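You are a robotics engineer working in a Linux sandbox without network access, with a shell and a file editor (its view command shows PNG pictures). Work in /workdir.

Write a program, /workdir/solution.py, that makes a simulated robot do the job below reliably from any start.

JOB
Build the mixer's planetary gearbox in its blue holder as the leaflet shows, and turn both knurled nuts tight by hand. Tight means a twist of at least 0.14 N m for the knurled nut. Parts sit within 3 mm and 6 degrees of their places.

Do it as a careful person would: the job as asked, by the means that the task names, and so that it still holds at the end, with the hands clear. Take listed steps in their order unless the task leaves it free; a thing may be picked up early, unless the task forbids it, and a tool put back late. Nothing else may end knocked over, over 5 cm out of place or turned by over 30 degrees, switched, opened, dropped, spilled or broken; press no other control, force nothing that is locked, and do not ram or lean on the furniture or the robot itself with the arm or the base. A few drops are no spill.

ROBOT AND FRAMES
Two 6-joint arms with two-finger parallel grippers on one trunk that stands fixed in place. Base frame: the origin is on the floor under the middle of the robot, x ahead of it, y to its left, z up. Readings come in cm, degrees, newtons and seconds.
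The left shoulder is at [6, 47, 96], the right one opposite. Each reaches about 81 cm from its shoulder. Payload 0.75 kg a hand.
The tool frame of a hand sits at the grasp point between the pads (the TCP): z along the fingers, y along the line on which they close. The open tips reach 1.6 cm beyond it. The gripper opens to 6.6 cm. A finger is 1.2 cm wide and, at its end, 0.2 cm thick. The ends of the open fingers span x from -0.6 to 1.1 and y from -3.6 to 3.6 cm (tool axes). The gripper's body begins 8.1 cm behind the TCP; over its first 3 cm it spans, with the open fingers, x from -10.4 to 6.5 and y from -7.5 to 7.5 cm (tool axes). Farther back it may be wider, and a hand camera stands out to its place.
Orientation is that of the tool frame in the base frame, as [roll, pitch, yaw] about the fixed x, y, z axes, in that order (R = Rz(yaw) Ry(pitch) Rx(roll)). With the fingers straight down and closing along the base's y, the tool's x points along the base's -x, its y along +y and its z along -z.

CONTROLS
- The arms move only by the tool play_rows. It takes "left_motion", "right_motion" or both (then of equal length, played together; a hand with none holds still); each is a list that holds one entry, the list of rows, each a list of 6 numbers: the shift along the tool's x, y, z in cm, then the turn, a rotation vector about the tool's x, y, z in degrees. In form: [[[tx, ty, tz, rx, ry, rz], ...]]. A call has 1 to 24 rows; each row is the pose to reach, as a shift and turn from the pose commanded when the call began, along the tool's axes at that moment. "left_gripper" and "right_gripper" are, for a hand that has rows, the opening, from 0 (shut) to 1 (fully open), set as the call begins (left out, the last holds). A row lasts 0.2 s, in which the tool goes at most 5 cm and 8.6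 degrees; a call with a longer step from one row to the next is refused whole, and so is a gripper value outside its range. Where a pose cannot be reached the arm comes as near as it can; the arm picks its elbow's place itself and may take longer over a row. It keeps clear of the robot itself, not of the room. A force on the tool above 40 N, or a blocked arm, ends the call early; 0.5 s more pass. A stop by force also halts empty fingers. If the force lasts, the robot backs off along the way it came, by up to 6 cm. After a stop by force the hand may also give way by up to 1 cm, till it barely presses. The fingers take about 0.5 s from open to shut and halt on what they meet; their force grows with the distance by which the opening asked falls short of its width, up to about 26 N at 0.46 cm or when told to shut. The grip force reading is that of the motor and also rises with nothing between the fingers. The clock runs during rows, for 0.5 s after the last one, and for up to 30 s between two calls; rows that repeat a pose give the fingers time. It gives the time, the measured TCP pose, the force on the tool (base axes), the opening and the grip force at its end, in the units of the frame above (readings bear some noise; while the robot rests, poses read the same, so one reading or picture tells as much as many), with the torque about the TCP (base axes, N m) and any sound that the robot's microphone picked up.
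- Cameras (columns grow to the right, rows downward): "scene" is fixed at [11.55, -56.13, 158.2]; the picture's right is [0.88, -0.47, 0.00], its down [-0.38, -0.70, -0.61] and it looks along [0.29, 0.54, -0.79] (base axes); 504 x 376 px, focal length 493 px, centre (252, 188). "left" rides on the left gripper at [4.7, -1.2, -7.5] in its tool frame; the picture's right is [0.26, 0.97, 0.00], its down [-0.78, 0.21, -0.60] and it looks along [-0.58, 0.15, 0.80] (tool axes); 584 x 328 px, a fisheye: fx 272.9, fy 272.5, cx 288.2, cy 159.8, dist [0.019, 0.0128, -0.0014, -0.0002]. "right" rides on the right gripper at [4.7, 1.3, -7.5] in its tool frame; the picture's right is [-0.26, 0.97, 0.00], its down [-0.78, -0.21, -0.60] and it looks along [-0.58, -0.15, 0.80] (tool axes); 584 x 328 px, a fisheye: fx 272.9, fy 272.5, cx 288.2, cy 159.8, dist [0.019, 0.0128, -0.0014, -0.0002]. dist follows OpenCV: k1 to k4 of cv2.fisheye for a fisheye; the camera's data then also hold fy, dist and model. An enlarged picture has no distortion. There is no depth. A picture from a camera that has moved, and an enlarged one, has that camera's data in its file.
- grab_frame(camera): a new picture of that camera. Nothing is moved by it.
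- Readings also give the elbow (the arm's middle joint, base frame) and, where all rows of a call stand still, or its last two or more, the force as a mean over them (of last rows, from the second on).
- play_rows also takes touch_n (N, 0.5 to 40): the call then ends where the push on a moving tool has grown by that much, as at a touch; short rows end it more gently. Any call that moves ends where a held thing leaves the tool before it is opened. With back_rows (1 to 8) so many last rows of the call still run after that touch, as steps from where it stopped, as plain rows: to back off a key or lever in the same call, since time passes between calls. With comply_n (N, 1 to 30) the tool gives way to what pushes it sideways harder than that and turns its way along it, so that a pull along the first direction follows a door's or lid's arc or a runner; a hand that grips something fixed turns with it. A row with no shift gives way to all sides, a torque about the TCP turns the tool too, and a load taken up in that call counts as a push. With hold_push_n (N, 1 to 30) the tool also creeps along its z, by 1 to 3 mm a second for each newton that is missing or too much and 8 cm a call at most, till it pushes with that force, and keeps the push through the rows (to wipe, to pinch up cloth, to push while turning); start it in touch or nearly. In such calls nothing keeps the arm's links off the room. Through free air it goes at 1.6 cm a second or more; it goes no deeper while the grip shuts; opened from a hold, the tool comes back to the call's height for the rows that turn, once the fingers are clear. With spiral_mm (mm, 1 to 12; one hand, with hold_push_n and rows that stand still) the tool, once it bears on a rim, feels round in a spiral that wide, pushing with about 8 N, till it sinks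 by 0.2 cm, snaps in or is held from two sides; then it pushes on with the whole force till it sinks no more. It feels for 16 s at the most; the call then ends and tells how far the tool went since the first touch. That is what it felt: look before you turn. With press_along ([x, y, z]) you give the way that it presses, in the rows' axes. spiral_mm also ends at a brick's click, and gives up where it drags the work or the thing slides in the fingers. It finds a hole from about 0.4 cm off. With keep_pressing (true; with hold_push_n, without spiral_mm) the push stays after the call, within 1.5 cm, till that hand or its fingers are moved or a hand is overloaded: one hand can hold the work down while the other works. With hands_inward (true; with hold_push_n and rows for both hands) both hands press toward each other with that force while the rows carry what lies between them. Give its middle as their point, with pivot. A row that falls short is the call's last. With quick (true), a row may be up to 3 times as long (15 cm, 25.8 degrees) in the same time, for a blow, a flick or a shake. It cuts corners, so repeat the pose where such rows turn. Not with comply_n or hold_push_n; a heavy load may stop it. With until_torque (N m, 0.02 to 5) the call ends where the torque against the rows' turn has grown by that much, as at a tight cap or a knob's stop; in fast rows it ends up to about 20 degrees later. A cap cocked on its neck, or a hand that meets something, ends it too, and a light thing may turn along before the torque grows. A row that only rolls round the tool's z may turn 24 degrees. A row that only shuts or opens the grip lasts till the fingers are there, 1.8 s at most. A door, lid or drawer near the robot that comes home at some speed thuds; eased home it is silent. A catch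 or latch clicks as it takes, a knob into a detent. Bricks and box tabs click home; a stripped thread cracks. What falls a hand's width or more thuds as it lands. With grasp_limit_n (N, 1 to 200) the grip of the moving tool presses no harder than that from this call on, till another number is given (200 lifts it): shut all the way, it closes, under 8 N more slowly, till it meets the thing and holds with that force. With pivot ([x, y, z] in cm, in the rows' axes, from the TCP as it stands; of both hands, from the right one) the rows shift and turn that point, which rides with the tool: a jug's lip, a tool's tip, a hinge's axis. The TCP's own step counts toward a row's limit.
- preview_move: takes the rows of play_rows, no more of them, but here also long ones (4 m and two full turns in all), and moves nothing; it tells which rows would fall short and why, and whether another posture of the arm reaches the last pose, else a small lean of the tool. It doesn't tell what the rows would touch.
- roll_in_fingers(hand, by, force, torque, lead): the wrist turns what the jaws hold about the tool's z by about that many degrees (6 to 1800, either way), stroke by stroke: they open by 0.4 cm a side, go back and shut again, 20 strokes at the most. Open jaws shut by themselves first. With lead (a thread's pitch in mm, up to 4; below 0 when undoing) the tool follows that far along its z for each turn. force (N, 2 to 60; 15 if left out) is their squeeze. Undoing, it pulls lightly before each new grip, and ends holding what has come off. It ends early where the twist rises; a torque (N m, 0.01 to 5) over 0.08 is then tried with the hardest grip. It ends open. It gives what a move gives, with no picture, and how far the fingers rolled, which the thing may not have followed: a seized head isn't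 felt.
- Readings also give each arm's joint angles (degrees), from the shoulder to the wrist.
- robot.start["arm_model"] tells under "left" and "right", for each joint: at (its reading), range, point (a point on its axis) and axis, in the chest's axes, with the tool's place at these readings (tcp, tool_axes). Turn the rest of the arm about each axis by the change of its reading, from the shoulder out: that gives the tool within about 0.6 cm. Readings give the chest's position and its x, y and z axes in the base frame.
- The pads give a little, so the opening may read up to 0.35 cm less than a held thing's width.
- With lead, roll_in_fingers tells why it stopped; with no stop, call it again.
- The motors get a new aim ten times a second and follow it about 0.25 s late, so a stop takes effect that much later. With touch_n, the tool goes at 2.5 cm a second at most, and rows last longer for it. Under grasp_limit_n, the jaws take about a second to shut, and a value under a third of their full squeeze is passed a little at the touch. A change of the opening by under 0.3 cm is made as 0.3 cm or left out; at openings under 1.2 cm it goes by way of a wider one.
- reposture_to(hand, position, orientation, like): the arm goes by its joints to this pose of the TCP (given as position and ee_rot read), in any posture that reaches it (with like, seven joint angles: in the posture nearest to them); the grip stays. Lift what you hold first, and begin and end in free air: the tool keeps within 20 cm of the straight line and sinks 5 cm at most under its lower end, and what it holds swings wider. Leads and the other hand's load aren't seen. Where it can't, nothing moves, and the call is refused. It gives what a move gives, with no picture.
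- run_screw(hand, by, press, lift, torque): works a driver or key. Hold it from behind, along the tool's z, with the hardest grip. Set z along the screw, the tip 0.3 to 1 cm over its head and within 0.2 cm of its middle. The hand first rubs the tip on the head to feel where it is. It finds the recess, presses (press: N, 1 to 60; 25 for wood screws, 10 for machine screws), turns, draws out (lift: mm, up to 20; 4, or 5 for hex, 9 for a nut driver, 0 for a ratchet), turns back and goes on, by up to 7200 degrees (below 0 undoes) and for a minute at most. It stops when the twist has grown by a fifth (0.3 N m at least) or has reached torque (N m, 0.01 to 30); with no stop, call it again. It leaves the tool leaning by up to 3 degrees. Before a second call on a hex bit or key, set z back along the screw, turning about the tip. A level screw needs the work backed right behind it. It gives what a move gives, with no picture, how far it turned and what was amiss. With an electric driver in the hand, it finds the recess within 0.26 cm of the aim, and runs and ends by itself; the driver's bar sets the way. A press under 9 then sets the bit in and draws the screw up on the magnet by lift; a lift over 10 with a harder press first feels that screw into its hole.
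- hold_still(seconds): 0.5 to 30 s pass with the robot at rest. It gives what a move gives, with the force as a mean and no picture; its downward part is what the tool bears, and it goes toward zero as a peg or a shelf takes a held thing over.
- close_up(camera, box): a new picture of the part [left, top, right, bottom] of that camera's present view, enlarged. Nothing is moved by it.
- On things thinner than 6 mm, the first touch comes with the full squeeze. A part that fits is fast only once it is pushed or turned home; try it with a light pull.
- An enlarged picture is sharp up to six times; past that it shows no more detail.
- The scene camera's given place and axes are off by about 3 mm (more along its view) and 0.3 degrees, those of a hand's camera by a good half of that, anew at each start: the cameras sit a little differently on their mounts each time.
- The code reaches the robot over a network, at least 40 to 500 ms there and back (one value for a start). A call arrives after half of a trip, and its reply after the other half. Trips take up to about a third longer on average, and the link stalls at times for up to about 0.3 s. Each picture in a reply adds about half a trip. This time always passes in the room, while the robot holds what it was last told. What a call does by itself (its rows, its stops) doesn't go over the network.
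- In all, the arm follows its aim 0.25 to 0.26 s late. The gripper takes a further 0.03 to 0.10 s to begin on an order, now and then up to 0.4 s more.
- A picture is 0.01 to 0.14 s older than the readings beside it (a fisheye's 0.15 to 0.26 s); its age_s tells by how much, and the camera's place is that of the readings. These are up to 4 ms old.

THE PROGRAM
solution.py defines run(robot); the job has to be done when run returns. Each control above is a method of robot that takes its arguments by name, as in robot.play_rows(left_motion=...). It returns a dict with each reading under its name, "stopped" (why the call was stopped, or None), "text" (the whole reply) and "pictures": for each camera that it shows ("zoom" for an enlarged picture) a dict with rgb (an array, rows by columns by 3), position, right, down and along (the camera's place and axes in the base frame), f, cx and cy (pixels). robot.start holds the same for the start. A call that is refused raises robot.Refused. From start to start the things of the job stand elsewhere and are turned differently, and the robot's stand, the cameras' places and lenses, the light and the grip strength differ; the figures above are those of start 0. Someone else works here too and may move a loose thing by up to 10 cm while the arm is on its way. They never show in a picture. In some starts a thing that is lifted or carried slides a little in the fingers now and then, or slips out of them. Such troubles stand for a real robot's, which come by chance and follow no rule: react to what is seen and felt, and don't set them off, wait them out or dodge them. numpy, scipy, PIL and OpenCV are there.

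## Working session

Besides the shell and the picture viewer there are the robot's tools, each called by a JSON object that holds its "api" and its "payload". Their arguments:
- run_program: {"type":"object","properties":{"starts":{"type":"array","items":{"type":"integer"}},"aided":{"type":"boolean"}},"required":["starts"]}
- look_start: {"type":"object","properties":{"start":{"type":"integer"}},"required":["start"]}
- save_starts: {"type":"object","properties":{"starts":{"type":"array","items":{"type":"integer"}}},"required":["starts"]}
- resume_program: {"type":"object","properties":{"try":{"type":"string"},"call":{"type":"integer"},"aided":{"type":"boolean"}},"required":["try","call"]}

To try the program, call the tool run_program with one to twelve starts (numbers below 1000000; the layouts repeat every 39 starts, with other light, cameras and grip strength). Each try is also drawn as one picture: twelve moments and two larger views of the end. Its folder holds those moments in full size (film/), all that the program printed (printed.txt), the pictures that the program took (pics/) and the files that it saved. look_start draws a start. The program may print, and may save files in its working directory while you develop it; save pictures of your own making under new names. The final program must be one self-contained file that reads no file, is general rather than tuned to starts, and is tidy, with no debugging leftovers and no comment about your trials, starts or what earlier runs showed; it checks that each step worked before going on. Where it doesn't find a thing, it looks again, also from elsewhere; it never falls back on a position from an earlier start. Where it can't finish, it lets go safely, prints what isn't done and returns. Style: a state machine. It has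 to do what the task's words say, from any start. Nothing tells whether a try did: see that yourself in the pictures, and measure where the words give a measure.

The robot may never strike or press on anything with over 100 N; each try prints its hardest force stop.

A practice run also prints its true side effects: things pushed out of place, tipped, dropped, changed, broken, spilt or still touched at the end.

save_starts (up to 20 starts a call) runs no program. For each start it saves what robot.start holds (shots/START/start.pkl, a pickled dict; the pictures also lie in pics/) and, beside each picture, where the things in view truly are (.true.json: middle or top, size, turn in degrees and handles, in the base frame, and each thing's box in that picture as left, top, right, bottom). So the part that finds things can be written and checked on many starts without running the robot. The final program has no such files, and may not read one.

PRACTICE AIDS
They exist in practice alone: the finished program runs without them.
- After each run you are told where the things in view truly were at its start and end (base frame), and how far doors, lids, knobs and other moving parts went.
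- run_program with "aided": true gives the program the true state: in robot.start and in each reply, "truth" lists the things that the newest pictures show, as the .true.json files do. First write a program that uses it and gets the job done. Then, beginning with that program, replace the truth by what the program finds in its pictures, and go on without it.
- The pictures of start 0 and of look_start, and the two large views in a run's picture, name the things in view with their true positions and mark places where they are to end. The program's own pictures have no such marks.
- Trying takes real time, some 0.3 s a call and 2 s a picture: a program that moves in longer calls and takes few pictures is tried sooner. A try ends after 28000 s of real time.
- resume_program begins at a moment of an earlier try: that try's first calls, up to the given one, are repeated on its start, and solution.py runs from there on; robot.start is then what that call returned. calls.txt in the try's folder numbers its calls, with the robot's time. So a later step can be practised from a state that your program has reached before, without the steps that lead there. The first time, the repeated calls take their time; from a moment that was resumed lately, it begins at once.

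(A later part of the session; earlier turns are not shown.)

```bash
cd /workdir; cat src/h_job.py | head -340
```

```text
# ----------------------------------------------------------------------------------------------
# The job.
# ----------------------------------------------------------------------------------------------


@dataclass
class Step:
    kind: Kind
    host: int | None  # the step whose part carries this one
    place: tuple  # in the host's frame
    entry: float  # the height over its seat at which it first meets the gearbox
    release: float  # the height at which the fingers have to let go


STEPS = [
    Step(HOUSING, None, (0, 0, 2.4), 1.2, 0),
    Step(LARGE_BEARING, 0, (0, 0, 1.7), 0.9, 0.5),
    Step(OUTPUT_CARRIER, 0, (0, 0, -1.6), 4.2, 0.3),
    *(Step(STEEL_PLANET, 2, (*at, 4.85), 1.15, 0.7) for at in pin_places(4)),
    Step(TALL_RING, 0, (0, 0, 2.6), 4.9, 0),
    Step(BLACK_CARRIER, 2, (0, 0, 4.9), 1.15, 0.2),
    *(Step(BRONZE_PLANET, 8, (*at, 1.77), 0.83, 0.3) for at in pin_places(3)),
    Step(SHORT_RING, 0, (0, 0, 4.6), 2.9, 0),
    Step(PINION, 8, (0, 0, 1.77), 0.9, 0),
    Step(COVER, 0, (0, 0, 6.0), 2.85, 0),
    Step(SMALL_BEARING, 14, (0, 0, 0.88), 1.95, 0.55),
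    *(Step(NUT, 0, (*at, 6.8), 0.72, 0.5) for at in STUDS),
]
PITCH = 0.08
RUN_DOWN = 2100  # how far a nut turns before it nears its seat
TIGHT = 0.14  # N m
STATIONS = [(5, -15), (9, -30), (-10, -30), (-11, -11), (-11, 9), (4, 8), (9, 29), (-9, 27)]
STANDS = [(28, 25, 0), (22, 30, 35), (22, 30, -35), (22, 5, 0), (21, -20, 30), (19, -35, 20), (19, -30, -25)]
PATIENCE = 8  # setbacks in one step


class State(enum.Enum):
    (FIND_HOLDER, CALIBRATE, SURVEY, SEARCH, CHOOSE, PICK, INSERT, SET_DOWN, CHECK, SCREW, TIGHTEN,
     NEXT_STEP, RECOVER, GIVE_UP, FINISH, END) = range(16)


class Job:
    """A state machine: each state is the method of its name, and returns the next state."""

    def __init__(self, robot):
        self.robot = robot
        self.arms = [Arm(robot, name) for name in ("left", "right")]
        self.scene = SceneCamera(robot)
        self.world = None
        self.arm = None  # the one at work; the other is parked
        self.plan = None
        self.grip = None  # the held part's pose in the tool's frame
        self.built = []
        self.stroke = None
        self.turned = 0  # by how much the step's nut has been turned
        self.failed = []  # the step's plans that did not work
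        self.failed_strokes = []
        self.setbacks = 0
        self.last_seen = None  # where a part went missing
        self.doubts = []
        self.state = self.interrupted = State.FIND_HOLDER

    def run(self):
        while self.state is not State.END:
            try:
                self.state = getattr(self, self.state.name.lower())()
            except (Trouble, self.robot.Refused) as trouble:
                print(f"{self.state.name.lower()}: {trouble}")
                self.setbacks += 1
                if self.state is State.FINISH:
                    self.state = State.END
                elif self.state is State.GIVE_UP:
                    self.state = State.FINISH
                elif self.world is None or self.setbacks > PATIENCE + 2:
                    self.state = State.GIVE_UP
                elif self.state is not State.RECOVER:
                    self.interrupted, self.state = self.state, State.RECOVER

    @property
    def step(self):
        return STEPS[len(self.built)]

    @property
    def seat(self):
        base = self.world.holder if self.step.host is None else self.built[self.step.host].frame
        return pose(carry(base, self.step.place), yaw=yaw_of(base))

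    @property
    def rest(self):
        """Where the step's part should now be, once it is let go."""
        left = max(0, self.step.release - PITCH * self.turned / 360) if self.step.kind is NUT else 0
        return shifted(self.seat, UP * left)

    def lacking(self):
        needed = collections.Counter(step.kind for step in STEPS)
        return needed - collections.Counter(thing.kind for thing in self.world.things)

    # Moving about ------------------------------------------------------------------------------

    def go(self, arm, target):
        """Travel with what the arm holds, or else with open fingers."""
        if self.arm not in (None, arm):
            self.park(self.arm)
        self.arm, arm.correction = arm, np.eye(4)
        if self.grip is None:
            arm.asked = FULL_OPENING
            travel(arm, target, self.world.foot, **{arm.name + "_gripper": 1.0})
        else:
            travel(arm, target, self.world.foot, self.plan.thing.kind.grip + 0.5)

    def park(self, arm):
        arm.correction = np.eye(4)
        travel(arm, pose(arm.chain.shoulder + (24, 0, 8), DOWN), self.world.foot if self.world else 99)

    # Getting to know the bench -----------------------------------------------------------------

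    def find_holder(self):
        holder = seek_holder(self.scene, 0.01)
        for arm in self.arms:
            self.park(arm)
        if holder is None:
            holder = seek_holder(self.scene, 0.01)
        for arm in self.arms:
            if holder is None:
                travel(arm, pose((32, arm.chain.shoulder[1] / 5, BENCH + 28), about_y(-45) @ DOWN), 99)
                holder = seek_holder(arm, 3)
                self.park(arm)
        if holder is None:
            raise Trouble("the blue holder is not to be seen")
        self.world = World(holder)
        return State.CALIBRATE

    def calibrate(self):
        """Look at the holder from several stands with each arm, and at the arm's own fingers."""
        world, seen, sights = self.world, self.world.holder, []
        for arm in self.arms:
            glimpses, before = [], len(sights)
            for distance, lean, turned in STANDS:
                target = find_viewpoint(world, arm, world.holder[:3, 3] + 2 * UP, distance, lean, turned)
                if target is None:
                    continue
                self.go(arm, target)
                doubt = 1 if len(sights) > before else 2.2
                view = arm.look(world.holder[:3, 3] + 2 * UP, 5 + 4 * doubt)
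                found = fit_holder(view, world.holder, spread_of(doubt, 2 * doubt), 2.6 * doubt)
                if found.match > 0.55:
                    sights.append((arm, arm.angles, inverse(view.frame) @ found.motion @ world.holder))
                    world.holder = solve_offsets(self.arms, sights, seen)
                if not glimpses or (len(glimpses) == 1 and lean < -25):
                    glimpses.append(arm.look_at_fingers())
            if len(sights) < before + 3:
                raise Trouble(f"the {arm.name} camera does not make out the holder")
            match, motion = fit_fingers(glimpses)
            note("fingers", match, motion[:3, 3], len(sights))
            if match > 0.5:
                arm.mount = inverse(motion) @ arm.mount
            world.holder = solve_offsets(self.arms, sights, seen)
            note(arm.offsets, world.holder[:3, 3], yaw_of(world.holder))
        self.world = World(world.holder)
        return State.SURVEY

    def look_round(self, point, fresh, lean=-20, turned=0, missed=()):
        """Look at the bench round a point, and closely at whatever is not among the fresh things."""
        world = self.world
        arm = self.arms[int(point[1] < world.holder[1, 3] / 2)]
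        target = find_viewpoint(world, arm, point, 30, lean, turned)
        if target is None:
            return
        self.go(arm, target)
        wide = arm.look_wide()
        world.note_bench(wide)
        world.things = [thing for thing in world.things if thing.fitted or not vanished(wide, thing)]
        find_block(world, wide)
        tried = length(wide.grid[1] - point) > 13
        for _ in range(16):
            known = [thing for thing in world.things if thing.fitted or thing.kind is BLOCK] + fresh
            patches = [patch for patch in unexplained(world, wide, known, 0.7, 0.6) if tried[patch].mean() < 0.6]
            if not patches:
                break
            places = wide.on_level(wide.grid[0][patches[0]], BENCH + 1)
            middle = (places.min(0) + places.max(0)) / 2
            radius = np.clip(length(places - middle).max() + 2 + 1.5 * (OUTPUT_CARRIER in missed), 5, 9)
            fresh += take_stock(world, arm.look(middle, radius), missed)
            tried |= patches[0] | (length(wide.grid[1] - middle) < 3)

    def survey(self):
        fresh = []
        for ahead, left in STATIONS:
            self.look_round(self.world.holder[:3, 3] + (ahead, left, 0), fresh)
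        return State.SEARCH

    def search(self):
        """Look again for what is lacking: first where it was last, then everywhere from other sides,
        and then among the other job's things too."""
        world = self.world
        for lean, turned, beyond in ((-20, 0, False), (-5, 0, True), (0, 35, True), (-30, -35, True)):
            world.searched, fresh = world.own | beyond, []
            stations = [(0, 0), *STATIONS, *[(-10, BORDER - 5), (3, BORDER - 5)] * beyond]
            points = [world.holder[:3, 3] + (ahead, left, 0) for ahead, left in stations]
            if self.last_seen is not None:
                points = sorted([self.last_seen, *points], key=lambda point: length(point - self.last_seen))
            for point in points:
                if not self.lacking():
                    return State.CHOOSE
                note("lacking", [kind.name for kind in self.lacking()])
                self.look_round(point, fresh, lean, turned, self.lacking())
        if any(thing.kind is self.step.kind for thing in world.loose()):
            return State.CHOOSE
        print(f"The {self.step.kind.name} is not to be found.")
        return State.GIVE_UP

    # Choosing what to move ---------------------------------------------------------------------

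    def choose(self):
        """Plan to fit the step's part; if that cannot be done at once, to move it or another part."""
        world, arms, kind = self.world, self.arms, self.step.kind
        wanted = [thing for thing in world.loose() if thing.kind is kind]
        wanted = [thing for thing in wanted if world.in_holder(thing)] or wanted
        if not wanted:
            return State.SEARCH
        others = [thing for thing in world.loose() if thing not in wanted]
        near = sorted((thing for thing in others if not thing.set_aside),
                      key=lambda thing: length(thing.middle - wanted[0].middle))[:3]

        def plans():
            yield from (plan_aside(world, arms, thing, self.failed)
                        for thing in others if world.hinders(thing, wanted))
            yield cheapest(self.plan_fitting(thing, thing.frame) for thing in wanted)
            self.setbacks += 1
            if self.setbacks < PATIENCE:
                yield plan_aside(world, arms, wanted[0], self.failed, onward=self.plan_fitting)
                yield from (plan_aside(world, arms, thing, self.failed) for thing in near)

        self.plan = next(filter(None, plans()), None)
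        if self.plan is None:
            world.things = [thing for thing in world.things if thing not in wanted]
            raise Trouble(f"there is no way to bring the {kind.name} to its place")
        return State.PICK

    def plan_fitting(self, thing, start):
        goal = shifted(self.seat, UP * self.step.release)
        plan = plan_transfer(self.world, self.arms, thing, start, goal, self.step.entry + 3, self.failed)
        return plan and replace(plan, fits=True)

    def next_step(self):
        self.plan.thing.fitted = True
        self.built.append(self.plan.thing)
        self.plan, self.failed, self.failed_strokes, self.setbacks, self.turned = None, [], [], 0, 0
        return State.FINISH if len(self.built) == len(STEPS) else State.CHOOSE

    # Taking a part -----------------------------------------------------------------------------

    def locate(self, search):
        """Look at the loose part; correct where it lies and how the arm stands to the bench."""
        arm, thing, kind = self.arm, self.plan.thing, self.plan.thing.kind
        view = arm.look(thing.middle, kind.size * 0.6 + search + 0.6)
        others = [(*body, 0.05) for body in self.world.bodies(thing)]
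        spread = resting_spread(kind, thing.frame, search, 0.4)
        match, frame = fit_part(view, kind, thing.frame, spread, others, search)
        note("locate", kind.name, match, gap(frame, thing.frame))
        if (match < kind.least_match(frame) - 0.05
                or not view.has_colour(kind.colour, kind.shape, frame, others, strict=False)):
            raise Trouble(f"the {kind.name} is not where it was")
        level = frame if tipped(frame) else tilted_to(frame, tilt_of(thing.frame), kind.middle(frame))
        sunk = kind.heights(thing.frame)[0] - kind.heights(level)[0]
        # A picture tells the distance of a small part less surely than the arm knows its height.
        ray = unit(kind.middle(frame) - view.eye) * np.clip((3.3 / kind.width) ** 2, 0.5, 2.5)
        along = ray * ray[2] * sunk / (1 + ray[2] ** 2)
        thing.frame = shifted(level, np.r_[along[:2], sunk])
        arm.correct(shifted(frame, along) @ inverse(thing.frame), view)

    def pick(self):
        plan = self.plan
        arm, thing, kind = plan.arm, plan.thing, plan.thing.kind
        note("==", kind.name, arm.name, plan.lean, plan.pick_yaw, plan.place_yaw, plan.cost, "" if plan.fits else "ASIDE", thing.middle, tilt_of(thing.frame))

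        def target(height=0.0):
            return shifted(tool_for(kind, thing.frame, plan.lean, plan.pick_yaw), UP * height)

        tool = target()
        above = kind.heights(thing.frame)[1] - carry(tool, TIP_CORNERS)[:, 2].min() + 2.5
        back = -unit(tool[:3, 2] * (1, 1, 0)) * above * max(0, math.tan(lean_of(tool) * RAD) - 0.2)
        self.go(arm, shifted(target(above), back))
        self.locate(1.7)
        arm.grip(open_for(kind))
        near = min(1.2, above - 2)
        arm.glide(arm.line(arm.tool, target(above - 1.7)) + arm.line(target(above - 1.7), target(near)), 0.5)
        self.locate(0.4)
        arm.settle(target(0.5), within=0.12)
        arm.settle(target(0.06), within=0.1, under=0.1)
        arm.grip(0, 12)
        arm.grip(0)
        note("opening", arm.opening, arm.miss(target(), PINCH))
        if not arm.holds(kind):
            raise Trouble(f"the fingers did not shut on the {kind.name}")
        self.grip = squared(inverse(arm.tool) @ thing.frame, kind)
        arm.rise(5, 0.5)
        self.check_grip(self.look_at_held())
        return State.INSERT if plan.fits else State.SET_DOWN

    def look_at_held(self):
        kind = self.plan.thing.kind
        return self.arm.look(kind.middle(self.arm.tool @ self.grip), kind.size * 0.55 + 0.8)

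    def follow_grip(self, view):
        """Follow the part in the fingers: by a little, or by more if it has clearly slid."""
        arm, thing, kind = self.arm, self.plan.thing, self.plan.thing.kind
        held = arm.tool @ self.grip
        spread = spread_of([0.1, 0.1, 0.03], 0.2)
        spread[3:, 3:] += 9 * bool(kind.period) * np.outer(held[:3, 2], held[:3, 2])
        match, frame = refine([view], kind, held, spread, reach=0.15)
        slid = refine([view], kind, held, spread_of(0.3, [4, 4, 6]), search=0.7)
        if max(match, slid[0]) < 0.55 or slid[0] > match + 0.08:
            slid = best([slid, fit_slid(view, kind, held, arm.tool)])
        note("grip", match, gap(frame, held), *(("SLID", slid[0], gap(slid[1], held)) if slid[0] > match + 0.08 else ()))
        if slid[0] > match + 0.08:
            match, frame = slid
        if match > 0.4:
            thing.frame, self.grip = frame, inverse(arm.tool) @ frame
        return match > 0.4

    def check_grip(self, view):
        if not (self.arm.holds(self.plan.thing.kind) and self.follow_grip(view)):
            raise Trouble(f"the {self.plan.thing.kind.name} is not in the fingers as it should be")

    # Putting it in -----------------------------------------------------------------------------

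    def sight_gearbox(self, height, search=0.0):
        """Look at the gearbox; correct how the arm stands to it, and how its parts have turned. Once
        the arm knows about where it stands, a poor match, as of a tilted gearbox, changes nothing."""
        arm, thing = self.arm, self.plan.thing
        point = self.seat[:3, 3] + UP * height
        view = arm.look(point, 5.5)
        in_front = [(thing.kind.shape, thing.frame if self.grip is None else arm.tool @ self.grip, 0.08)]
        for reach in (search, search + 1):
            match, motion, frames = fit_gearbox(view, self.world.holder, self.built, in_front, point, reach)
            if match > (0.3 if search else 0.42):
                arm.correct(motion, view)
                for part, frame in zip(self.built, frames):
                    part.frame = pose([*frame[:2, 3], part.frame[2, 3]], yaw=yaw_of(frame))
```

```bash
cd /workdir; cat src/h_job.py | tail -n +341
```

```text
                return view
        if search:
            raise Trouble("the gearbox does not look as it should")
        return view

    def carrying_to(self, goal, height):
        """The tool's pose that holds the part so high over its goal."""
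        plan, kind = self.plan, self.plan.thing.kind
        turned = yaw_of(inverse(goal) @ tool_for(kind, goal, plan.lean, plan.place_yaw) @ self.grip)
        turned = 180 * round(turned / 180) if kind.eared else turned
        return shifted(goal, UP * height) @ pose(yaw=turned) @ inverse(self.grip)

    def lower(self):
        """Feed the held part down. Where it is held up at the entry, feel round under a light push."""
        arm, step = self.arm, self.step
        free, touches, held_at, height = [arm.force[2]], 0, np.inf, np.inf
        trace = []
        for count in range(80):
            guided = height < step.entry - 0.35  # then it is the gripped end that has to be steered
            point = carry(self.grip, UP * step.kind.grip * guided)
            miss = arm.miss(self.carrying_to(self.seat, step.release), point)
            height, aside = step.release - miss[2], length(miss[:2])
            push, inside = arm.force[2] - np.median(free), height < step.entry - 0.5
            trace.append("%.2f/%.2f/%.0f" % (height - step.entry, aside, push))
            if height < held_at - 0.25:
                touches, held_at = 0, height
            nearly = -miss[2] < np.clip((step.entry - step.release) / 3, 0.13, 0.25)
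            if miss[2] > -0.06 or touches > (2 if nearly else 8 if inside else 26):
                break
            if push > (4.5 if inside and not nearly else 2.5) and height < step.entry + 0.3:
                touches += 1
                if touches > 3 and not inside:
                    miss[:2] += heading(55.0 * touches)[:2] * min(0.2, 0.02 + 0.012 * touches)
                miss[2] = np.clip((push - (7 if inside else 5)) / 25, -0.08, 0.15)
            elif height > step.entry - 0.15 and not nearly:
                miss[2] = -np.clip(height - step.entry - 0.1, 0.2 if aside < 0.08 + count / 300 else 0.02, 0.3)
            else:
                miss[2] = max(miss[2] - 0.05, -0.4)
                miss[:2] *= max(0, 1 - 0.05 / aside)
            if height > step.entry + 0.15:
                free.append(arm.force[2])
            arm.approach(miss, point, 0.55 if guided else 0.8)
        note("down", *trace, "left", height - step.release)
        if push > 2.5:
            arm.relax()
        if height < step.entry - 0.35 and step.kind in (BLACK_CARRIER, BRONZE_PLANET):
            self.centre_carrier()

    def centre_carrier(self):
        """The black carrier floats between the planets, and the next ring only goes over it while it
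        is on the axis. Bring it there by the part in the fingers."""
        floating, foot = self.built[8:], self.grip[:3, 3]
        if floating:
            move(floating, pose((self.built[0].frame - floating[0].frame)[:3, 3] * (1, 1, 0)))
        aside = self.arm.miss(self.carrying_to(self.seat, 0), foot)[:3] * (1, 1, 0)
        note("centre", aside)
        self.arm.settle(shifted(self.arm.tool, aside), foot, 0.06)

    def sight_stud(self):
        """A held nut hides its stud: draw it aside to see how the gearbox has turned."""
        over = self.carrying_to(self.seat, self.step.entry + 1.2)
        way = unit(over[:3, 0] * (1, 1, 0))
        self.arm.slide(shifted(over, -3 * way * np.sign(way[0])), 0.4)
        self.sight_gearbox(self.step.entry)
        self.arm.slide(over, 0.4)

    def insert(self):
        arm, step, kind, entry = self.arm, self.step, self.step.kind, self.step.entry

        def target(height):
            return self.carrying_to(self.seat, height)

        def watch(search=0.0):
            self.check_grip(self.sight_gearbox(entry, search))
            miss = arm.miss(target(0), self.grip[:3, 3])
            note("seen", miss, "over entry", -miss[2] - entry)
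            return -miss[2], length(miss[:2]), length(miss[3:5])

        def home(height, aside, tilt, tried):
            if kind is NUT:
                return aside < 0.35 and height < entry + (0.03 if aside < 0.09 else -0.09)
            if kind.eared and tilt > 6:  # on one stud only
                return False
            return (height < step.release + (0.3 if aside < 0.07 else 0.15)
                    or height < entry - (2 if tried < 2 else 0.35))

        self.go(arm, target(max(entry + 1.5, BENCH + 10.5 - self.seat[2, 3] - kind.grip)))
        height = watch(1.0)[0]
        if height > entry + 1.7:
            arm.glide(arm.line(arm.tool, target(height)) + arm.line(target(height), target(entry + 1.2)), 0.4)
        for tried in range(4):
            arm.settle(target(entry + 0.6), self.grip[:3, 3], 0.12)
            watch()
            self.lower()
            if home(*watch(), tried):
                self.let_go(target(self.rest[2, 3] - self.seat[2, 3]) @ self.grip)
                return State.CHECK
            show_truth(kind)
            arm.slide(target(entry + 0.9), 0.2)
            if kind is NUT:
                self.sight_stud()
        raise Trouble(f"the {kind.name} does not go in")

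    def let_go(self, resting):
        """Open as far as there is room, and rise."""
        arm, thing, kind = self.arm, self.plan.thing, self.plan.thing.kind
        points = self.world.obstacles(resting[:3, 3] + UP * kind.grip, thing)
        widths = [width for width in np.linspace(open_for(kind), kind.width + 0.5, 4)
                  if self.world.clearance(shifted(arm.tool, UP * 0.2), width, points) > 0.1]
        thing.frame, self.grip = resting, None
        arm.grip(max(widths, default=kind.width + 0.5))
        arm.rise(max(3, max(kind.heights(resting)[1] + 3, BENCH + 12) - arm.tool[2, 3]), 0.4)
        arm.grip(FULL_OPENING)

    def see_seated(self, view):
        """The step's part's pose if the view shows it in its place, else None."""
        thing, kind = self.plan.thing, self.step.kind
        others = [(*body, 0.02) for body in self.world.bodies(thing)]
        start = pose(self.rest[:3, 3], yaw=yaw_of(thing.frame))
        spread, play = resting_spread(kind, start, 0.1, 0.3), 0.4 if kind is NUT else 0.22
        match, frame = fit_part(view, kind, start, spread, others)
        if match < 0.5:
            match, frame = fit_part(view, kind, start, spread, others, play)
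        miss = frame[:3, 3] - start[:3, 3]
        note("placed", match, gap(frame, start))
        if match < 0.5 or length(miss[:2]) > play or abs(miss[2]) > 2.1 * play:
            return None
        thing.frame = pose(start[:3, 3] + np.clip(miss, -0.06, 0.06) * (0.5, 0.5, 0), yaw=yaw_of(frame))
        return frame

    def check(self):
        """See that the part sits in its place; if one view leaves a doubt, look from other sides."""
        world, thing, kind, views = self.world, self.plan.thing, self.step.kind, []
        thing.frame = pose(self.rest[:3, 3], yaw=yaw_of(thing.frame))
        for stand in (None, (-25, 0), (5, 40), (5, -40)):
            target = stand and find_viewpoint(world, self.arm, carry(self.seat, UP * kind.height), 18, *stand)
            if target is not None:
                self.go(self.arm, target)
            with contextlib.suppress(Trouble):
                views.append(self.sight_gearbox(kind.grip, 1.0 if stand else 0.0))
                if self.see_seated(views[-1]) is not None:
                    return State.SCREW if kind is NUT else State.NEXT_STEP
        if not views:
            raise Trouble("the gearbox is not to be made out")
        others = [(*body, 0.02) for body in world.bodies(thing)]
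        match, frame = fit_caught(views[1:] or views, kind, thing.frame, self.step.entry, others)
        note("caught", match, gap(frame, thing.frame))
        print(f"check: the {kind.name} does not sit in its place")
        self.failed.append(self.plan)
        self.plan, self.turned, self.setbacks = None, 0, self.setbacks + 1
        if match > 0.5:
            thing.frame = frame
        else:
            world.things.remove(thing)
            self.last_seen = world.holder[:3, 3]
        return State.SEARCH if self.setbacks < PATIENCE else State.GIVE_UP

    def set_down(self):
        """Put the held part on the bench, feeling for it."""
        arm, plan, kind = self.arm, self.plan, self.plan.thing.kind
        self.go(arm, self.carrying_to(plan.goal, 3))
        self.follow_grip(self.look_at_held())
        arm.slide(self.carrying_to(plan.goal, 1.5), 0.4)
        arm.settle(self.carrying_to(plan.goal, 1.2), self.grip[:3, 3], 0.3)
        free = [arm.force[2]]
        trace = []
        for _ in range(30):
            miss = arm.miss(self.carrying_to(plan.goal, -1), self.grip[:3, 3])
            trace.append("%.2f/%.0f" % (-1 - miss[2], arm.force[2]))
            if miss[2] > 0 or (miss[2] > -1.7 and arm.force[2] > np.median(free[:4]) + 4):
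                break
            free.append(arm.force[2])
            arm.approach(np.r_[0, 0, -0.2, miss[3:]], self.grip[:3, 3])
        note("set down", *trace)
        arm.relax()
        self.let_go(self.world.laid_down(kind, arm.tool @ self.grip))
        self.locate(0.8)
        self.plan, plan.thing.set_aside = None, True
        return State.CHOOSE

    # Turning a nut -----------------------------------------------------------------------------

    def watch_nut(self, search=0.0):
        """Correct how the arm stands to the nut. Returns the nut's height over its seat."""
        self.sight_gearbox(1, search)
        view = self.arm.look(NUT.middle(self.rest), 2.2)
        frame = self.see_seated(view)
        nut_truth(self, self.turned)
        if frame is None:
            raise Trouble("the nut is not where it should be on its stud")
        seen = on_same_ray(view, NUT, frame, NUT.middle(self.rest)[2])
        self.arm.correct(pose(0.7 * (seen - self.rest)[:3, 3]), view)
        return frame[2, 3] - self.seat[2, 3]

    def reach_nut(self, spans, depth, opening):
        """Plan a stroke, and bring the open fingers round the nut."""
        stroke = self.stroke = plan_stroke(self.world, self.arms, self.plan.thing, self.seat,
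                                           spans, depth, opening, self.failed_strokes)
        note("strokes", stroke.arm.name, stroke.lean, stroke.first, stroke.span)
        self.go(stroke.arm, stroke.tool(self.rest, height=3 + depth))
        self.watch_nut(1.0)
        self.arm.grip(opening)
        self.arm.slide(stroke.tool(self.rest, height=1.3 + depth), 0.4)
        self.watch_nut()
        self.arm.settle(stroke.tool(self.rest), under=0.2)

    def turn_nut(self, force=200):
        """One stroke, there and back. Returns the twist at its end."""
        arm, stroke = self.arm, self.stroke
        arm.settle(stroke.tool(self.rest), within=0.15, under=0.2)
        if force:
            arm.grip(0, force)
            if not arm.holds(NUT):
                raise Trouble("the fingers did not shut on the nut")
        stroke.play(self.rest, 0, 1)
        twist, miss = arm.torque[2], arm.miss(stroke.tool(self.rest, 1), PINCH)
        note("stroke", self.turned, force, arm.torque, arm.force, arm.opening, miss, stroke.drift)
        if force:
            arm.grip(stroke.opening)
            self.turned += stroke.span
            if self.turned < RUN_DOWN:
                stroke.drift[:2] -= 0.5 * miss[:2]
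        stroke.play(self.rest, 1, 0)
        return twist

    def screw(self):
        """Run the nut down its stud in long strokes."""
        if self.turned + 120 <= RUN_DOWN:
            self.reach_nut(range(30, 121, 10), 0, 3.2)
            for count in range(int(RUN_DOWN - self.turned) // self.stroke.span):
                self.turn_nut(200 if count else 12)
                if count % 5 == 1:
                    self.watch_nut()
            self.arm.rise(3, 0.3)
            height = self.watch_nut(0.6)
            if height > 0.35:
                self.turned = max(0, self.step.release - height) / PITCH * 360
                raise Trouble("the nut does not come down")
        return State.TIGHTEN

    def tighten(self):
        """Go on in short strokes with a low, hard grip, till the fingers have slipped on the nut
        several times under a twist that is tight. The first strokes, with open fingers, tell what
        twist the arm's own friction shows."""
        self.reach_nut([30], 0.45, 2.8)
        idle = np.median([self.turn_nut(0) for _ in range(3)])
        slips = []
        for count in range(45):
            twist = self.turn_nut() - idle
            if twist > 0.06:
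                slips.append(twist)
            if len(slips) >= 7 and np.percentile(slips[-7:], 70) >= TIGHT or len(slips) == 20:
                break
            if count % 6 == 5:
                self.watch_nut()
        note("tight", idle, np.array(slips))
        if len(slips) < 7:
            raise Trouble("the nut does not get tight")
        if max(slips) < TIGHT:
            self.doubts.append(f"a nut took only about {max(slips):.2f} N m before the fingers slipped")
        self.arm.rise(3.5, 0.3)
        self.watch_nut(0.6)
        return State.NEXT_STEP

    # When things go wrong ----------------------------------------------------------------------

    def recover(self):
        """Get the hand free, and find out where things stand."""
        world, arm, plan, state = self.world, self.arm, self.plan, self.interrupted
        if arm:
            arm.send([arm.aim])
        if plan and self.grip is not None and arm.opening > 0.4:
            self.failed.append(plan)
            arm.rise(2 + self.step.entry, 0.2)
            self.plan = plan_aside(world, [arm], plan.thing, self.failed, plan) or plan
            return State.GIVE_UP if self.plan is plan else State.SET_DOWN
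        self.grip = None
        if arm:
            if arm.asked == 0:
                arm.grip(arm.opening + 0.8)
            arm.rise(max(2, BENCH + 13 - arm.tool[2, 3]), 0.3)
            arm.grip(FULL_OPENING)
        if self.setbacks >= PATIENCE:
            return State.GIVE_UP
        if plan is None:
            return state
        if state in (State.SCREW, State.TIGHTEN):
            self.failed_strokes.append(self.stroke or plan)
            return State.CHECK
        self.failed.append(plan)
        if state is State.CHECK or (state is State.INSERT and length((arm.tool - self.seat)[:2, 3]) < 6):
            return State.CHECK
        world.things.remove(plan.thing)
        world.lost.append(plan.thing)
        self.plan, self.last_seen = None, np.r_[arm.tool[:2, 3], BENCH]
        return State.SEARCH

    def give_up(self):
        """Leave what is still in the hand on whatever lies under it."""
        arm = self.arm
        if self.grip is not None:
            with contextlib.suppress(Trouble):
                arm.slide(shifted(arm.tool, UP * (BENCH + 1 - arm.tool[2, 3])), 0.2, touch_n=6)
            self.grip = None
            arm.grip(arm.opening + 1)
            arm.rise(8, 0.3)
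        return State.FINISH

    def finish(self):
        undone = [step.kind.name for step in STEPS[len(self.built):]] + self.doubts
        print("Not done: " + ", ".join(undone) if undone else "The gearbox is built and its nuts are tight.")
        if self.arm:
            self.park(self.arm)
        return State.END


def run(robot):
    Job(robot).run()
```

```bash
cd /workdir; cat src/g_sort.py; cat src/g_see.py
```

```text
# ----------------------------------------------------------------------------------------------
# Telling what lies on the bench.
# ----------------------------------------------------------------------------------------------


def bare(world, view):
    """Which pixels of the view's grid show the bench, and which the holder."""
    x, y = np.moveaxis(view.grid[0], 2, 0)
    return view.colours["green"][y, x], view.colours["blue"][y, x] & view.covered_by(HOLDER, world.holder, 1)


def unexplained(world, view, known, grow, thinnest):
    """Patches of the view's grid, largest first, that show neither the bench nor a known thing."""
    pixels, places = view.grid
    mask = ~np.any(bare(world, view), 0) & world.on_bench(places)
    mask[mask] = view.sees(places[mask], [(world.leaflets, np.eye(4), 0.3),
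                                          *((shape, frame, 0.2) for shape, frame, _ in view.blockers)])
    for thing in known:
        if thing.kind is BLOCK:
            mask &= ~(view.covered_by(*thing.body, 0.7) & view.colours["bronze"][pixels[..., 1], pixels[..., 0]])
        else:
            mask &= ~view.covered_by(*thing.body, grow)
    area = (view.scale(view.on_level(view.size / 2, BENCH)) / pixels[0, 1, 0]) ** 2
    width = 2 * int(thinnest * area ** 0.5 / 2) + 1
    mask = cv2.morphologyEx(mask.astype(np.uint8), cv2.MORPH_OPEN, np.ones((width, width)))
    return sorted((patch for patch, _ in blobs(mask, 0.3 * area)), key=np.sum, reverse=True)


def on_same_ray(view, kind, frame, level, shift=0):
    """The frame moved till the part's middle is on this level and appears shifted by so many pixels."""
    middle = kind.middle(frame)
    return shifted(frame, view.on_level(view.project(middle) + shift, level) - middle)


def rested(world, view, kind, frame):
    """The pose that looks the same in the view and rests on what lies under it."""
    if tipped(frame):
        for _ in range(2):
            frame = on_same_ray(view, kind, frame, kind.middle(frame)[2] - world.drop(kind, frame))
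        return frame
    for level in BENCH + np.array([2.72, 2.0, 1.2, 0.9, 0.7, 0.6, 0]):
        place = view.on_level(view.project(kind.middle(frame)), level + kind.height / 2)
        if world.support(kind, place)[1] > level - 0.05:
            break
    return pose([*place[:2], level], yaw=yaw_of(frame))


def search_for(world, view, kind, tilt, place, reach, others):
    """The poses near a place in which the edges of a kind with this tilt lie best on the view's."""
    def laid(angle):
        frame = pose(rotation=about_z(angle) @ about_y(tilt))
        return shifted(frame, np.r_[(place - kind.middle(frame))[:2], BENCH - kind.heights(frame)[0]])

    def tried(frame, reach, grain=0.06):
        shift, score = view.best_shift([(kind.shape, frame)], reach, others, grain)
        return score, on_same_ray(view, kind, frame, kind.middle(frame)[2], shift)

    turns = np.arange(3) * kind.period / 3 if kind.period else [0]
    if tilt:
        tries = [tried(laid(angle), reach, 0.12) for angle in range(0, 360, 6)]
        peaks = [now for last, now, following in zip(tries[-1:] + tries, tries, tries[1:] + tries)
                 if now[0] >= max(last[0], following[0])]
        starts = sorted(peaks, key=lambda entry: -entry[0])[:3]
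    else:
        starts = [best(tried(laid(angle), reach) for angle in turns)]
    if kind.period > 30:
        turns = np.arange(0, kind.period, 5 if kind.eared else 10)
    for _, frame in starts:
        frame = rested(world, view, kind, frame)
        score, frame = best(tried(frame @ pose(yaw=angle), 0.25 if kind.period > 30 else 0.6) for angle in turns)
        if score > (0.13 if tilt else 0.2):
            yield rested(world, view, kind, frame)


def stands_out(world, view, kind, frame):
    """Whether a part is no piece of the holder; if it has tipped over, also whether it is no piece
    of another thing, and bare ground shows round it and not within it."""
    bench, holder = bare(world, view)
    body = view.covered_by(kind.shape, frame)
    if not tipped(frame):
        return holder[body].mean() < 0.5
    others = [(*thing.body, 0.4) for thing in world.things if thing.kind not in (kind, BLOCK)]
    around = view.covered_by(kind.shape, frame, 0.5) & ~view.covered_by(kind.shape, frame, 0.15)
    note("   stands", (bench | holder)[body].mean(), (bench | holder)[around].mean())
    return (view.sees(kind.middle(frame)[None], others)[0] and (bench | holder)[body].mean() < 0.5
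            and (bench | holder)[around].mean() > (0.5 if kind.size < 4 else 0.35))


def weigh(world, view, kind, frame, others):
    """Fit a part near a frame. Returns the length of edge that speaks for it, its match and pose."""
    match, frame = fit_part(view, kind, frame, resting_spread(kind, frame, 0.3, 0.3), others)
    if (match < kind.least_match(frame) or view.sees(carry(frame, kind.shape.skin)).mean() < 0.75
            or not view.has_colour(kind.colour, kind.shape, frame, others, not tipped(frame))
            or not stands_out(world, view, kind, frame)):
        return 0.0, match, frame
    edges = len(view.edges([(kind.shape, frame)], others)[0]) * kind.shape.spacing
    return (match + 0.05 - kind.least_match(frame)) * math.sqrt(edges), match, frame


def identify(world, view, patch, others, seen, missed):
    """The new part that best explains a patch of the view, or None. Missed kinds may have tipped over."""
    pixels = view.grid[0][patch]
    span = 2 * cv2.minEnclosingCircle(view.grid[1][patch][:, :2].astype(np.float32))[1]
    spots = cv2.kmeans(pixels.astype(np.float32), int(np.clip(span / 4.5, 1, 4)), None,
                       (cv2.TERM_CRITERIA_MAX_ITER, 8, 0), 1, cv2.KMEANS_PP_CENTERS)[2]
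    tries = [(0, 0, None)]
    for kind, tilt in [(kind, 0) for kind in PARTS] + [(kind, tilt) for kind in missed for tilt in kind.lying]:
        shown = view.colours[kind.colour][pixels[:, 1], pixels[:, 0]] if kind.colour != "steel" else [1]
        if span < 0.7 * (min(kind.size, 4.5) if tilt else kind.width) or np.mean(shown) < 0.03:
            continue
        level = BENCH + (1 if tilt else min(kind.grip + 0.5, kind.height))
        reach = min(4, abs(span - kind.width) / 2 + 1 + bool(tilt))
        for spot in spots if kind in missed else [pixels.mean(0)]:
            for frame in search_for(world, view, kind, tilt, view.on_level(spot, level), reach, others):
                evidence, match, frame = weigh(world, view, kind, frame, others)
                thing = Thing(kind, frame)
                if not (world.foreign(thing, missed)
                        or any(length(thing.middle - other.middle) < 1.5 for other in seen)):
                    tries.append((evidence, match, thing))
    note("  ident", "%.1f" % span, *("%s:%.0f/%.2f/%.2f" % (t[2].kind.name, tilt_of(t[2].frame), t[1], t[0]) for t in sorted(tries, key=lambda t: (-t[0], -t[1]))[:3] if t[1]))
    return best(tries)[2]


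def find_block(world, view):
    pixels, places = view.grid
    wood = view.colours["bronze"] & world.on_bench(places)
    wood[wood] = view.sees(places[wood], [(world.leaflets, np.eye(4), 0.3)])
    for patch, _ in blobs(ndimage.binary_opening(wood, iterations=3), 1500):
        top = view.on_level(pixels[patch], BENCH + BLOCK.height)[:, :2].astype(np.float32)
        middle, (first, second), angle = cv2.minAreaRect(top)
        frame = pose([*middle, BENCH], yaw=angle + 90 * (first > second))
        found = fit([view], [(BLOCK.shape, frame)], frame[:3, 3], spread_of([3, 3, 0.01], [0.01, 0.01, 3]),
                    search=6, reach=0.8, grain=0.15)
        note("block", found.match, found.count, max(first, second))
        if max(first, second) > 6 and found.match > 0.5 and found.count > 110:
            world.enter(Thing(BLOCK, found.motion @ frame))


def vanished(view, thing):
    """Whether a view shows bare bench where a loose thing was."""
    covered = view.covered_by(*thing.body)
    return view.sees(thing.middle[None])[0] and covered.any() and view.colours["green"][covered].mean() > 0.9


def take_stock(world, view, missed):
    """Bring the world's loose things up to date with an enlarged view. Returns those seen in it."""
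    known = [thing for thing in world.things if thing.fitted or thing.kind is BLOCK]
    seen, failed = [], np.zeros(view.grid[1].shape[:2], bool)
    for _ in range(10):
        patches = [patch for patch in unexplained(world, view, known + seen, 0.12, 0.2) if not failed[patch].all()]
        if not patches:
            break
        others = [(*body, 0.05) for body in world.gearbox()] + [
            (thing.kind.shape, shifted(thing.frame, 1.5 * unit(view.eye - thing.middle)), 0.12)
            for thing in seen if thing.kind.height > 2.5]
        thing = identify(world, view, patches[0], others, seen, missed)
        if thing is None:
            failed |= patches[0]
        else:
            seen.append(thing)
            world.enter(Thing(thing.kind, rested(world, view, thing.kind, thing.frame)))
    for thing in seen:
        world.enter(Thing(thing.kind, rested(world, view, thing.kind, thing.frame)))
    return seen
# ----------------------------------------------------------------------------------------------
# Finding the holder, and learning from it how the arms and cameras lie off their readings.
# ----------------------------------------------------------------------------------------------


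class SceneCamera:
    def __init__(self, robot):
        self.robot = robot
        self.lens = View(robot.start["pictures"]["scene"])

    def look_wide(self):
        return View(self.robot.grab_frame(camera="scene")["pictures"]["scene"], bench=self.lens.bench)

    def look(self, point, radius):
        box = self.lens.box_round(point, radius)
        return View(self.robot.close_up(camera="scene", box=box)["pictures"]["zoom"], bench=self.lens.bench)


def blobs(mask, least):
    count, labels, stats, middles = cv2.connectedComponentsWithStats(mask.astype(np.uint8))
    return [(labels == k, middles[k]) for k in range(1, count) if stats[k, 4] >= least]


def holder_guesses(view):
    """Places on the bench where something blue of about the holder's size lies."""
    guesses = []
    for mask, middle in blobs(view.colours["blue"], 40):
        place = view.on_level(middle, BENCH + 1.5)
        if 15 < mask.sum() / view.scale(place) ** 2 < 200 and abs(place[1]) < 30 and place[0] < 66:
            guesses.append(pose([*place[:2], BENCH]))
    return guesses


def fit_holder(view, frame, spread, search):
    first = fit([view], [(HOLDER, frame)], frame[:3, 3], spread, search=search, reach=0.6, grain=0.12)
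    frame = first.motion @ frame
    second = fit([view], [(HOLDER, frame)], frame[:3, 3], spread, reach=0.25)
    second.motion = second.motion @ first.motion
    return second


def seek_holder(camera, tilt):
    """The holder's pose as seen by a camera whose own tilt is known so well, or None."""
    for guess in holder_guesses(camera.look_wide()):
        view = camera.look(guess[:3, 3] + 2 * UP, 9)
        found = fit_holder(view, guess, spread_of([3, 3, tilt], [tilt, tilt, 2 + tilt]), 5)
        if found.match > 0.55:
            return pose([*(found.motion @ guess)[:2, 3], BENCH], yaw=yaw_of(found.motion))
    return None


def solve_offsets(arms, sights, seen):
    """Joint offsets of the arms, and the holder's pose, from sights of it: each the arm, its
    angles and the holder's pose in its camera's frame."""
    def holder_of(values):
        return pose(seen[:3, 3] + values[:3], yaw=yaw_of(seen) + values[3])

    def misses(values):
        offsets = dict(zip(arms, values[4:].reshape(-1, 6)))
        found = [values[:4] / (0.5, 0.5, 0.05, 0.4), values[4:] / 3]
        for arm, angles, holder in sights:
            believed = arm.chain.forward(angles + offsets[arm]) @ arm.mount @ holder
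            found.append(gap(believed, holder_of(values)) / np.repeat([0.2, 0.4], 3))
        return np.concatenate(found)

    values = least_squares(misses, np.zeros(4 + 6 * len(arms)), loss="soft_l1").x
    for arm, offsets in zip(arms, values[4:].reshape(-1, 6)):
        arm.offsets = offsets
    return holder_of(values)


def fit_fingers(views):
    """Where the open fingers are in views that are placed in the tool's frame."""
    def tried(share):
        start = pose(share * (views[0].eye - PINCH))
        found = fit(views, [(fingers(FULL_OPENING), start)], np.zeros(3), spread_of(0.25, 0.01),
                    search=0.6, reach=0.25)
        return found.match, found.motion @ start

    return best(map(tried, np.linspace(-0.06, 0.06, 5)))


def move(things, motion):
    for thing in things:
        thing.frame = motion @ thing.frame


def find_turn(view, group, parts, others, angles, doubt, reach):
    """The motion by which a group among the parts has turned about its axis, tried from these angles."""
    pivot, spread = group[0].frame[:3, 3], spread_of([0.03, 0.03, 0.002], [0.01, 0.01, doubt])
    others = others + [(*thing.body, 0.02) for thing in parts if thing not in group]

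    def tried(angle):
        start = nudge(np.r_[0, 0, 0, 0, 0, angle], pivot)
        bodies = [(thing.kind.shape, start @ thing.frame) for thing in group]
        found = fit([view], bodies, pivot, spread, others, reach=reach)
        return (found.match - 0.25) * found.count - 6 * (angle != 0), found.motion @ start

    match, motion = best(map(tried, angles))
    note("turned", group[0].kind.name, match, gap(motion @ group[0].frame, group[0].frame))
    return motion


def fit_gearbox(view, holder, built, in_front, point, search):
    """How well the gearbox matches a view, the motion by which it appears moved, and its parts'
    poses. It has some play in its holder, and the carrier on top turns freely with its planets."""
    motion, parts = np.eye(4), [replace(thing) for thing in built]
    casing = [thing for thing in parts if thing.kind.eared]
    carriers = [[thing for thing in parts[carrier:] if not thing.kind.eared]
                for carrier, covered in ((2, 7), (8, 13)) if carrier < len(parts) <= covered]
    for search in (search, 0):
        bodies = [(HOLDER, motion @ holder)] + [thing.body for thing in parts]
        found = fit([view], bodies, point, spread_of(0.4, 0.7), in_front, search, 0.25)
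        note("gearbox", found.match, found.count, gap(found.motion @ pose(point), pose(point)))
        motion = found.motion @ motion
        move(parts, found.motion)
        others = [*in_front, (HOLDER, motion @ holder, 0)]
        if casing:
            move(parts, find_turn(view, casing, parts, others, (0, -3, 3), 1, 0.15))
        for group in carriers:
            move(group, find_turn(view, group, parts, others, range(-40, 41, 8), 3, 0.12))
        if found.match > 0.5:
            break
    return found.match, motion, [inverse(motion) @ thing.frame for thing in parts]


def resting_spread(kind, frame, shift, rise):
    """How far off a part may be that lies about so on something."""
    spread = spread_of([shift, shift, rise], [2.5, 2.5, 4] if tipped(frame) else 0.4)
    spread[3:, 3:] += 16 * bool(kind.period) * np.outer(frame[:3, 2], frame[:3, 2])
    return spread


def best(tries):
    return max(tries, key=lambda entry: entry[0])


def refine(views, kind, frame, spread, others=(), search=0.0, reach=0.2):
    found = fit(views, [(kind.shape, frame)], kind.middle(frame), spread, others, search, reach, 0.05)
    return found.match, found.motion @ frame


def fit_part(view, kind, frame, spread, others=(), search=0.0):
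    """A part's best match and pose near a frame. Its teeth and its close-lying rims are easily
    taken one for another, so the fit starts from several turns and distances."""
    _, frame = best(refine([view], kind, frame @ pose(yaw=angle), spread, others, search)
                    for angle in kind.phases)
    to_eye = view.eye - carry(frame, UP * kind.height)
    return best(refine([view], kind, shifted(frame, share * to_eye), spread, others, reach=0.06)
                for share in (-0.025, 0, 0.025))


def fit_slid(view, kind, frame, tool):
    """The best match and pose of a part that may have slid and tilted between the pads."""
    pinch, spread = carry(tool, PINCH), spread_of(0.25, 3)
    return best(refine([view], kind, nudge(np.r_[-UP * sunk, tool[:3, 1] * tilt], pinch) @ frame, spread, search=0.7)
                for sunk, tilt in itertools.product((-0.4, 0, 0.4, 0.8), (0, -7, 7, -15, 15)))


def fit_caught(views, kind, seat, entry, others):
    """The best match and pose of a part that may be caught anywhere on the way to its seat."""
    def tried(frame, *searches):
        for search in searches:
            match, frame = refine(views, kind, frame, spread_of(0.4, 4), others, search, 0.4)
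        return match, frame

    tilts = [np.zeros(3), *(heading(np.arange(6) * 60.0) * 12), *(heading(np.arange(8) * 45.0) * 25)]
    tries = [tried(shifted(nudge(np.r_[0, 0, 0, tilt], carry(seat, UP * kind.grip)) @ seat, UP * height), 1.5)
             for tilt in tilts for height in np.arange(0, entry + 0.7, 0.5)]
    _, frame = best(tried(frame, 0, 0, 0) for _, frame in sorted(tries, key=lambda entry: -entry[0])[:8])
    return best(refine(views, kind, frame @ pose(yaw=angle), spread_of(0.2, 3), others) for angle in kind.phases)
```

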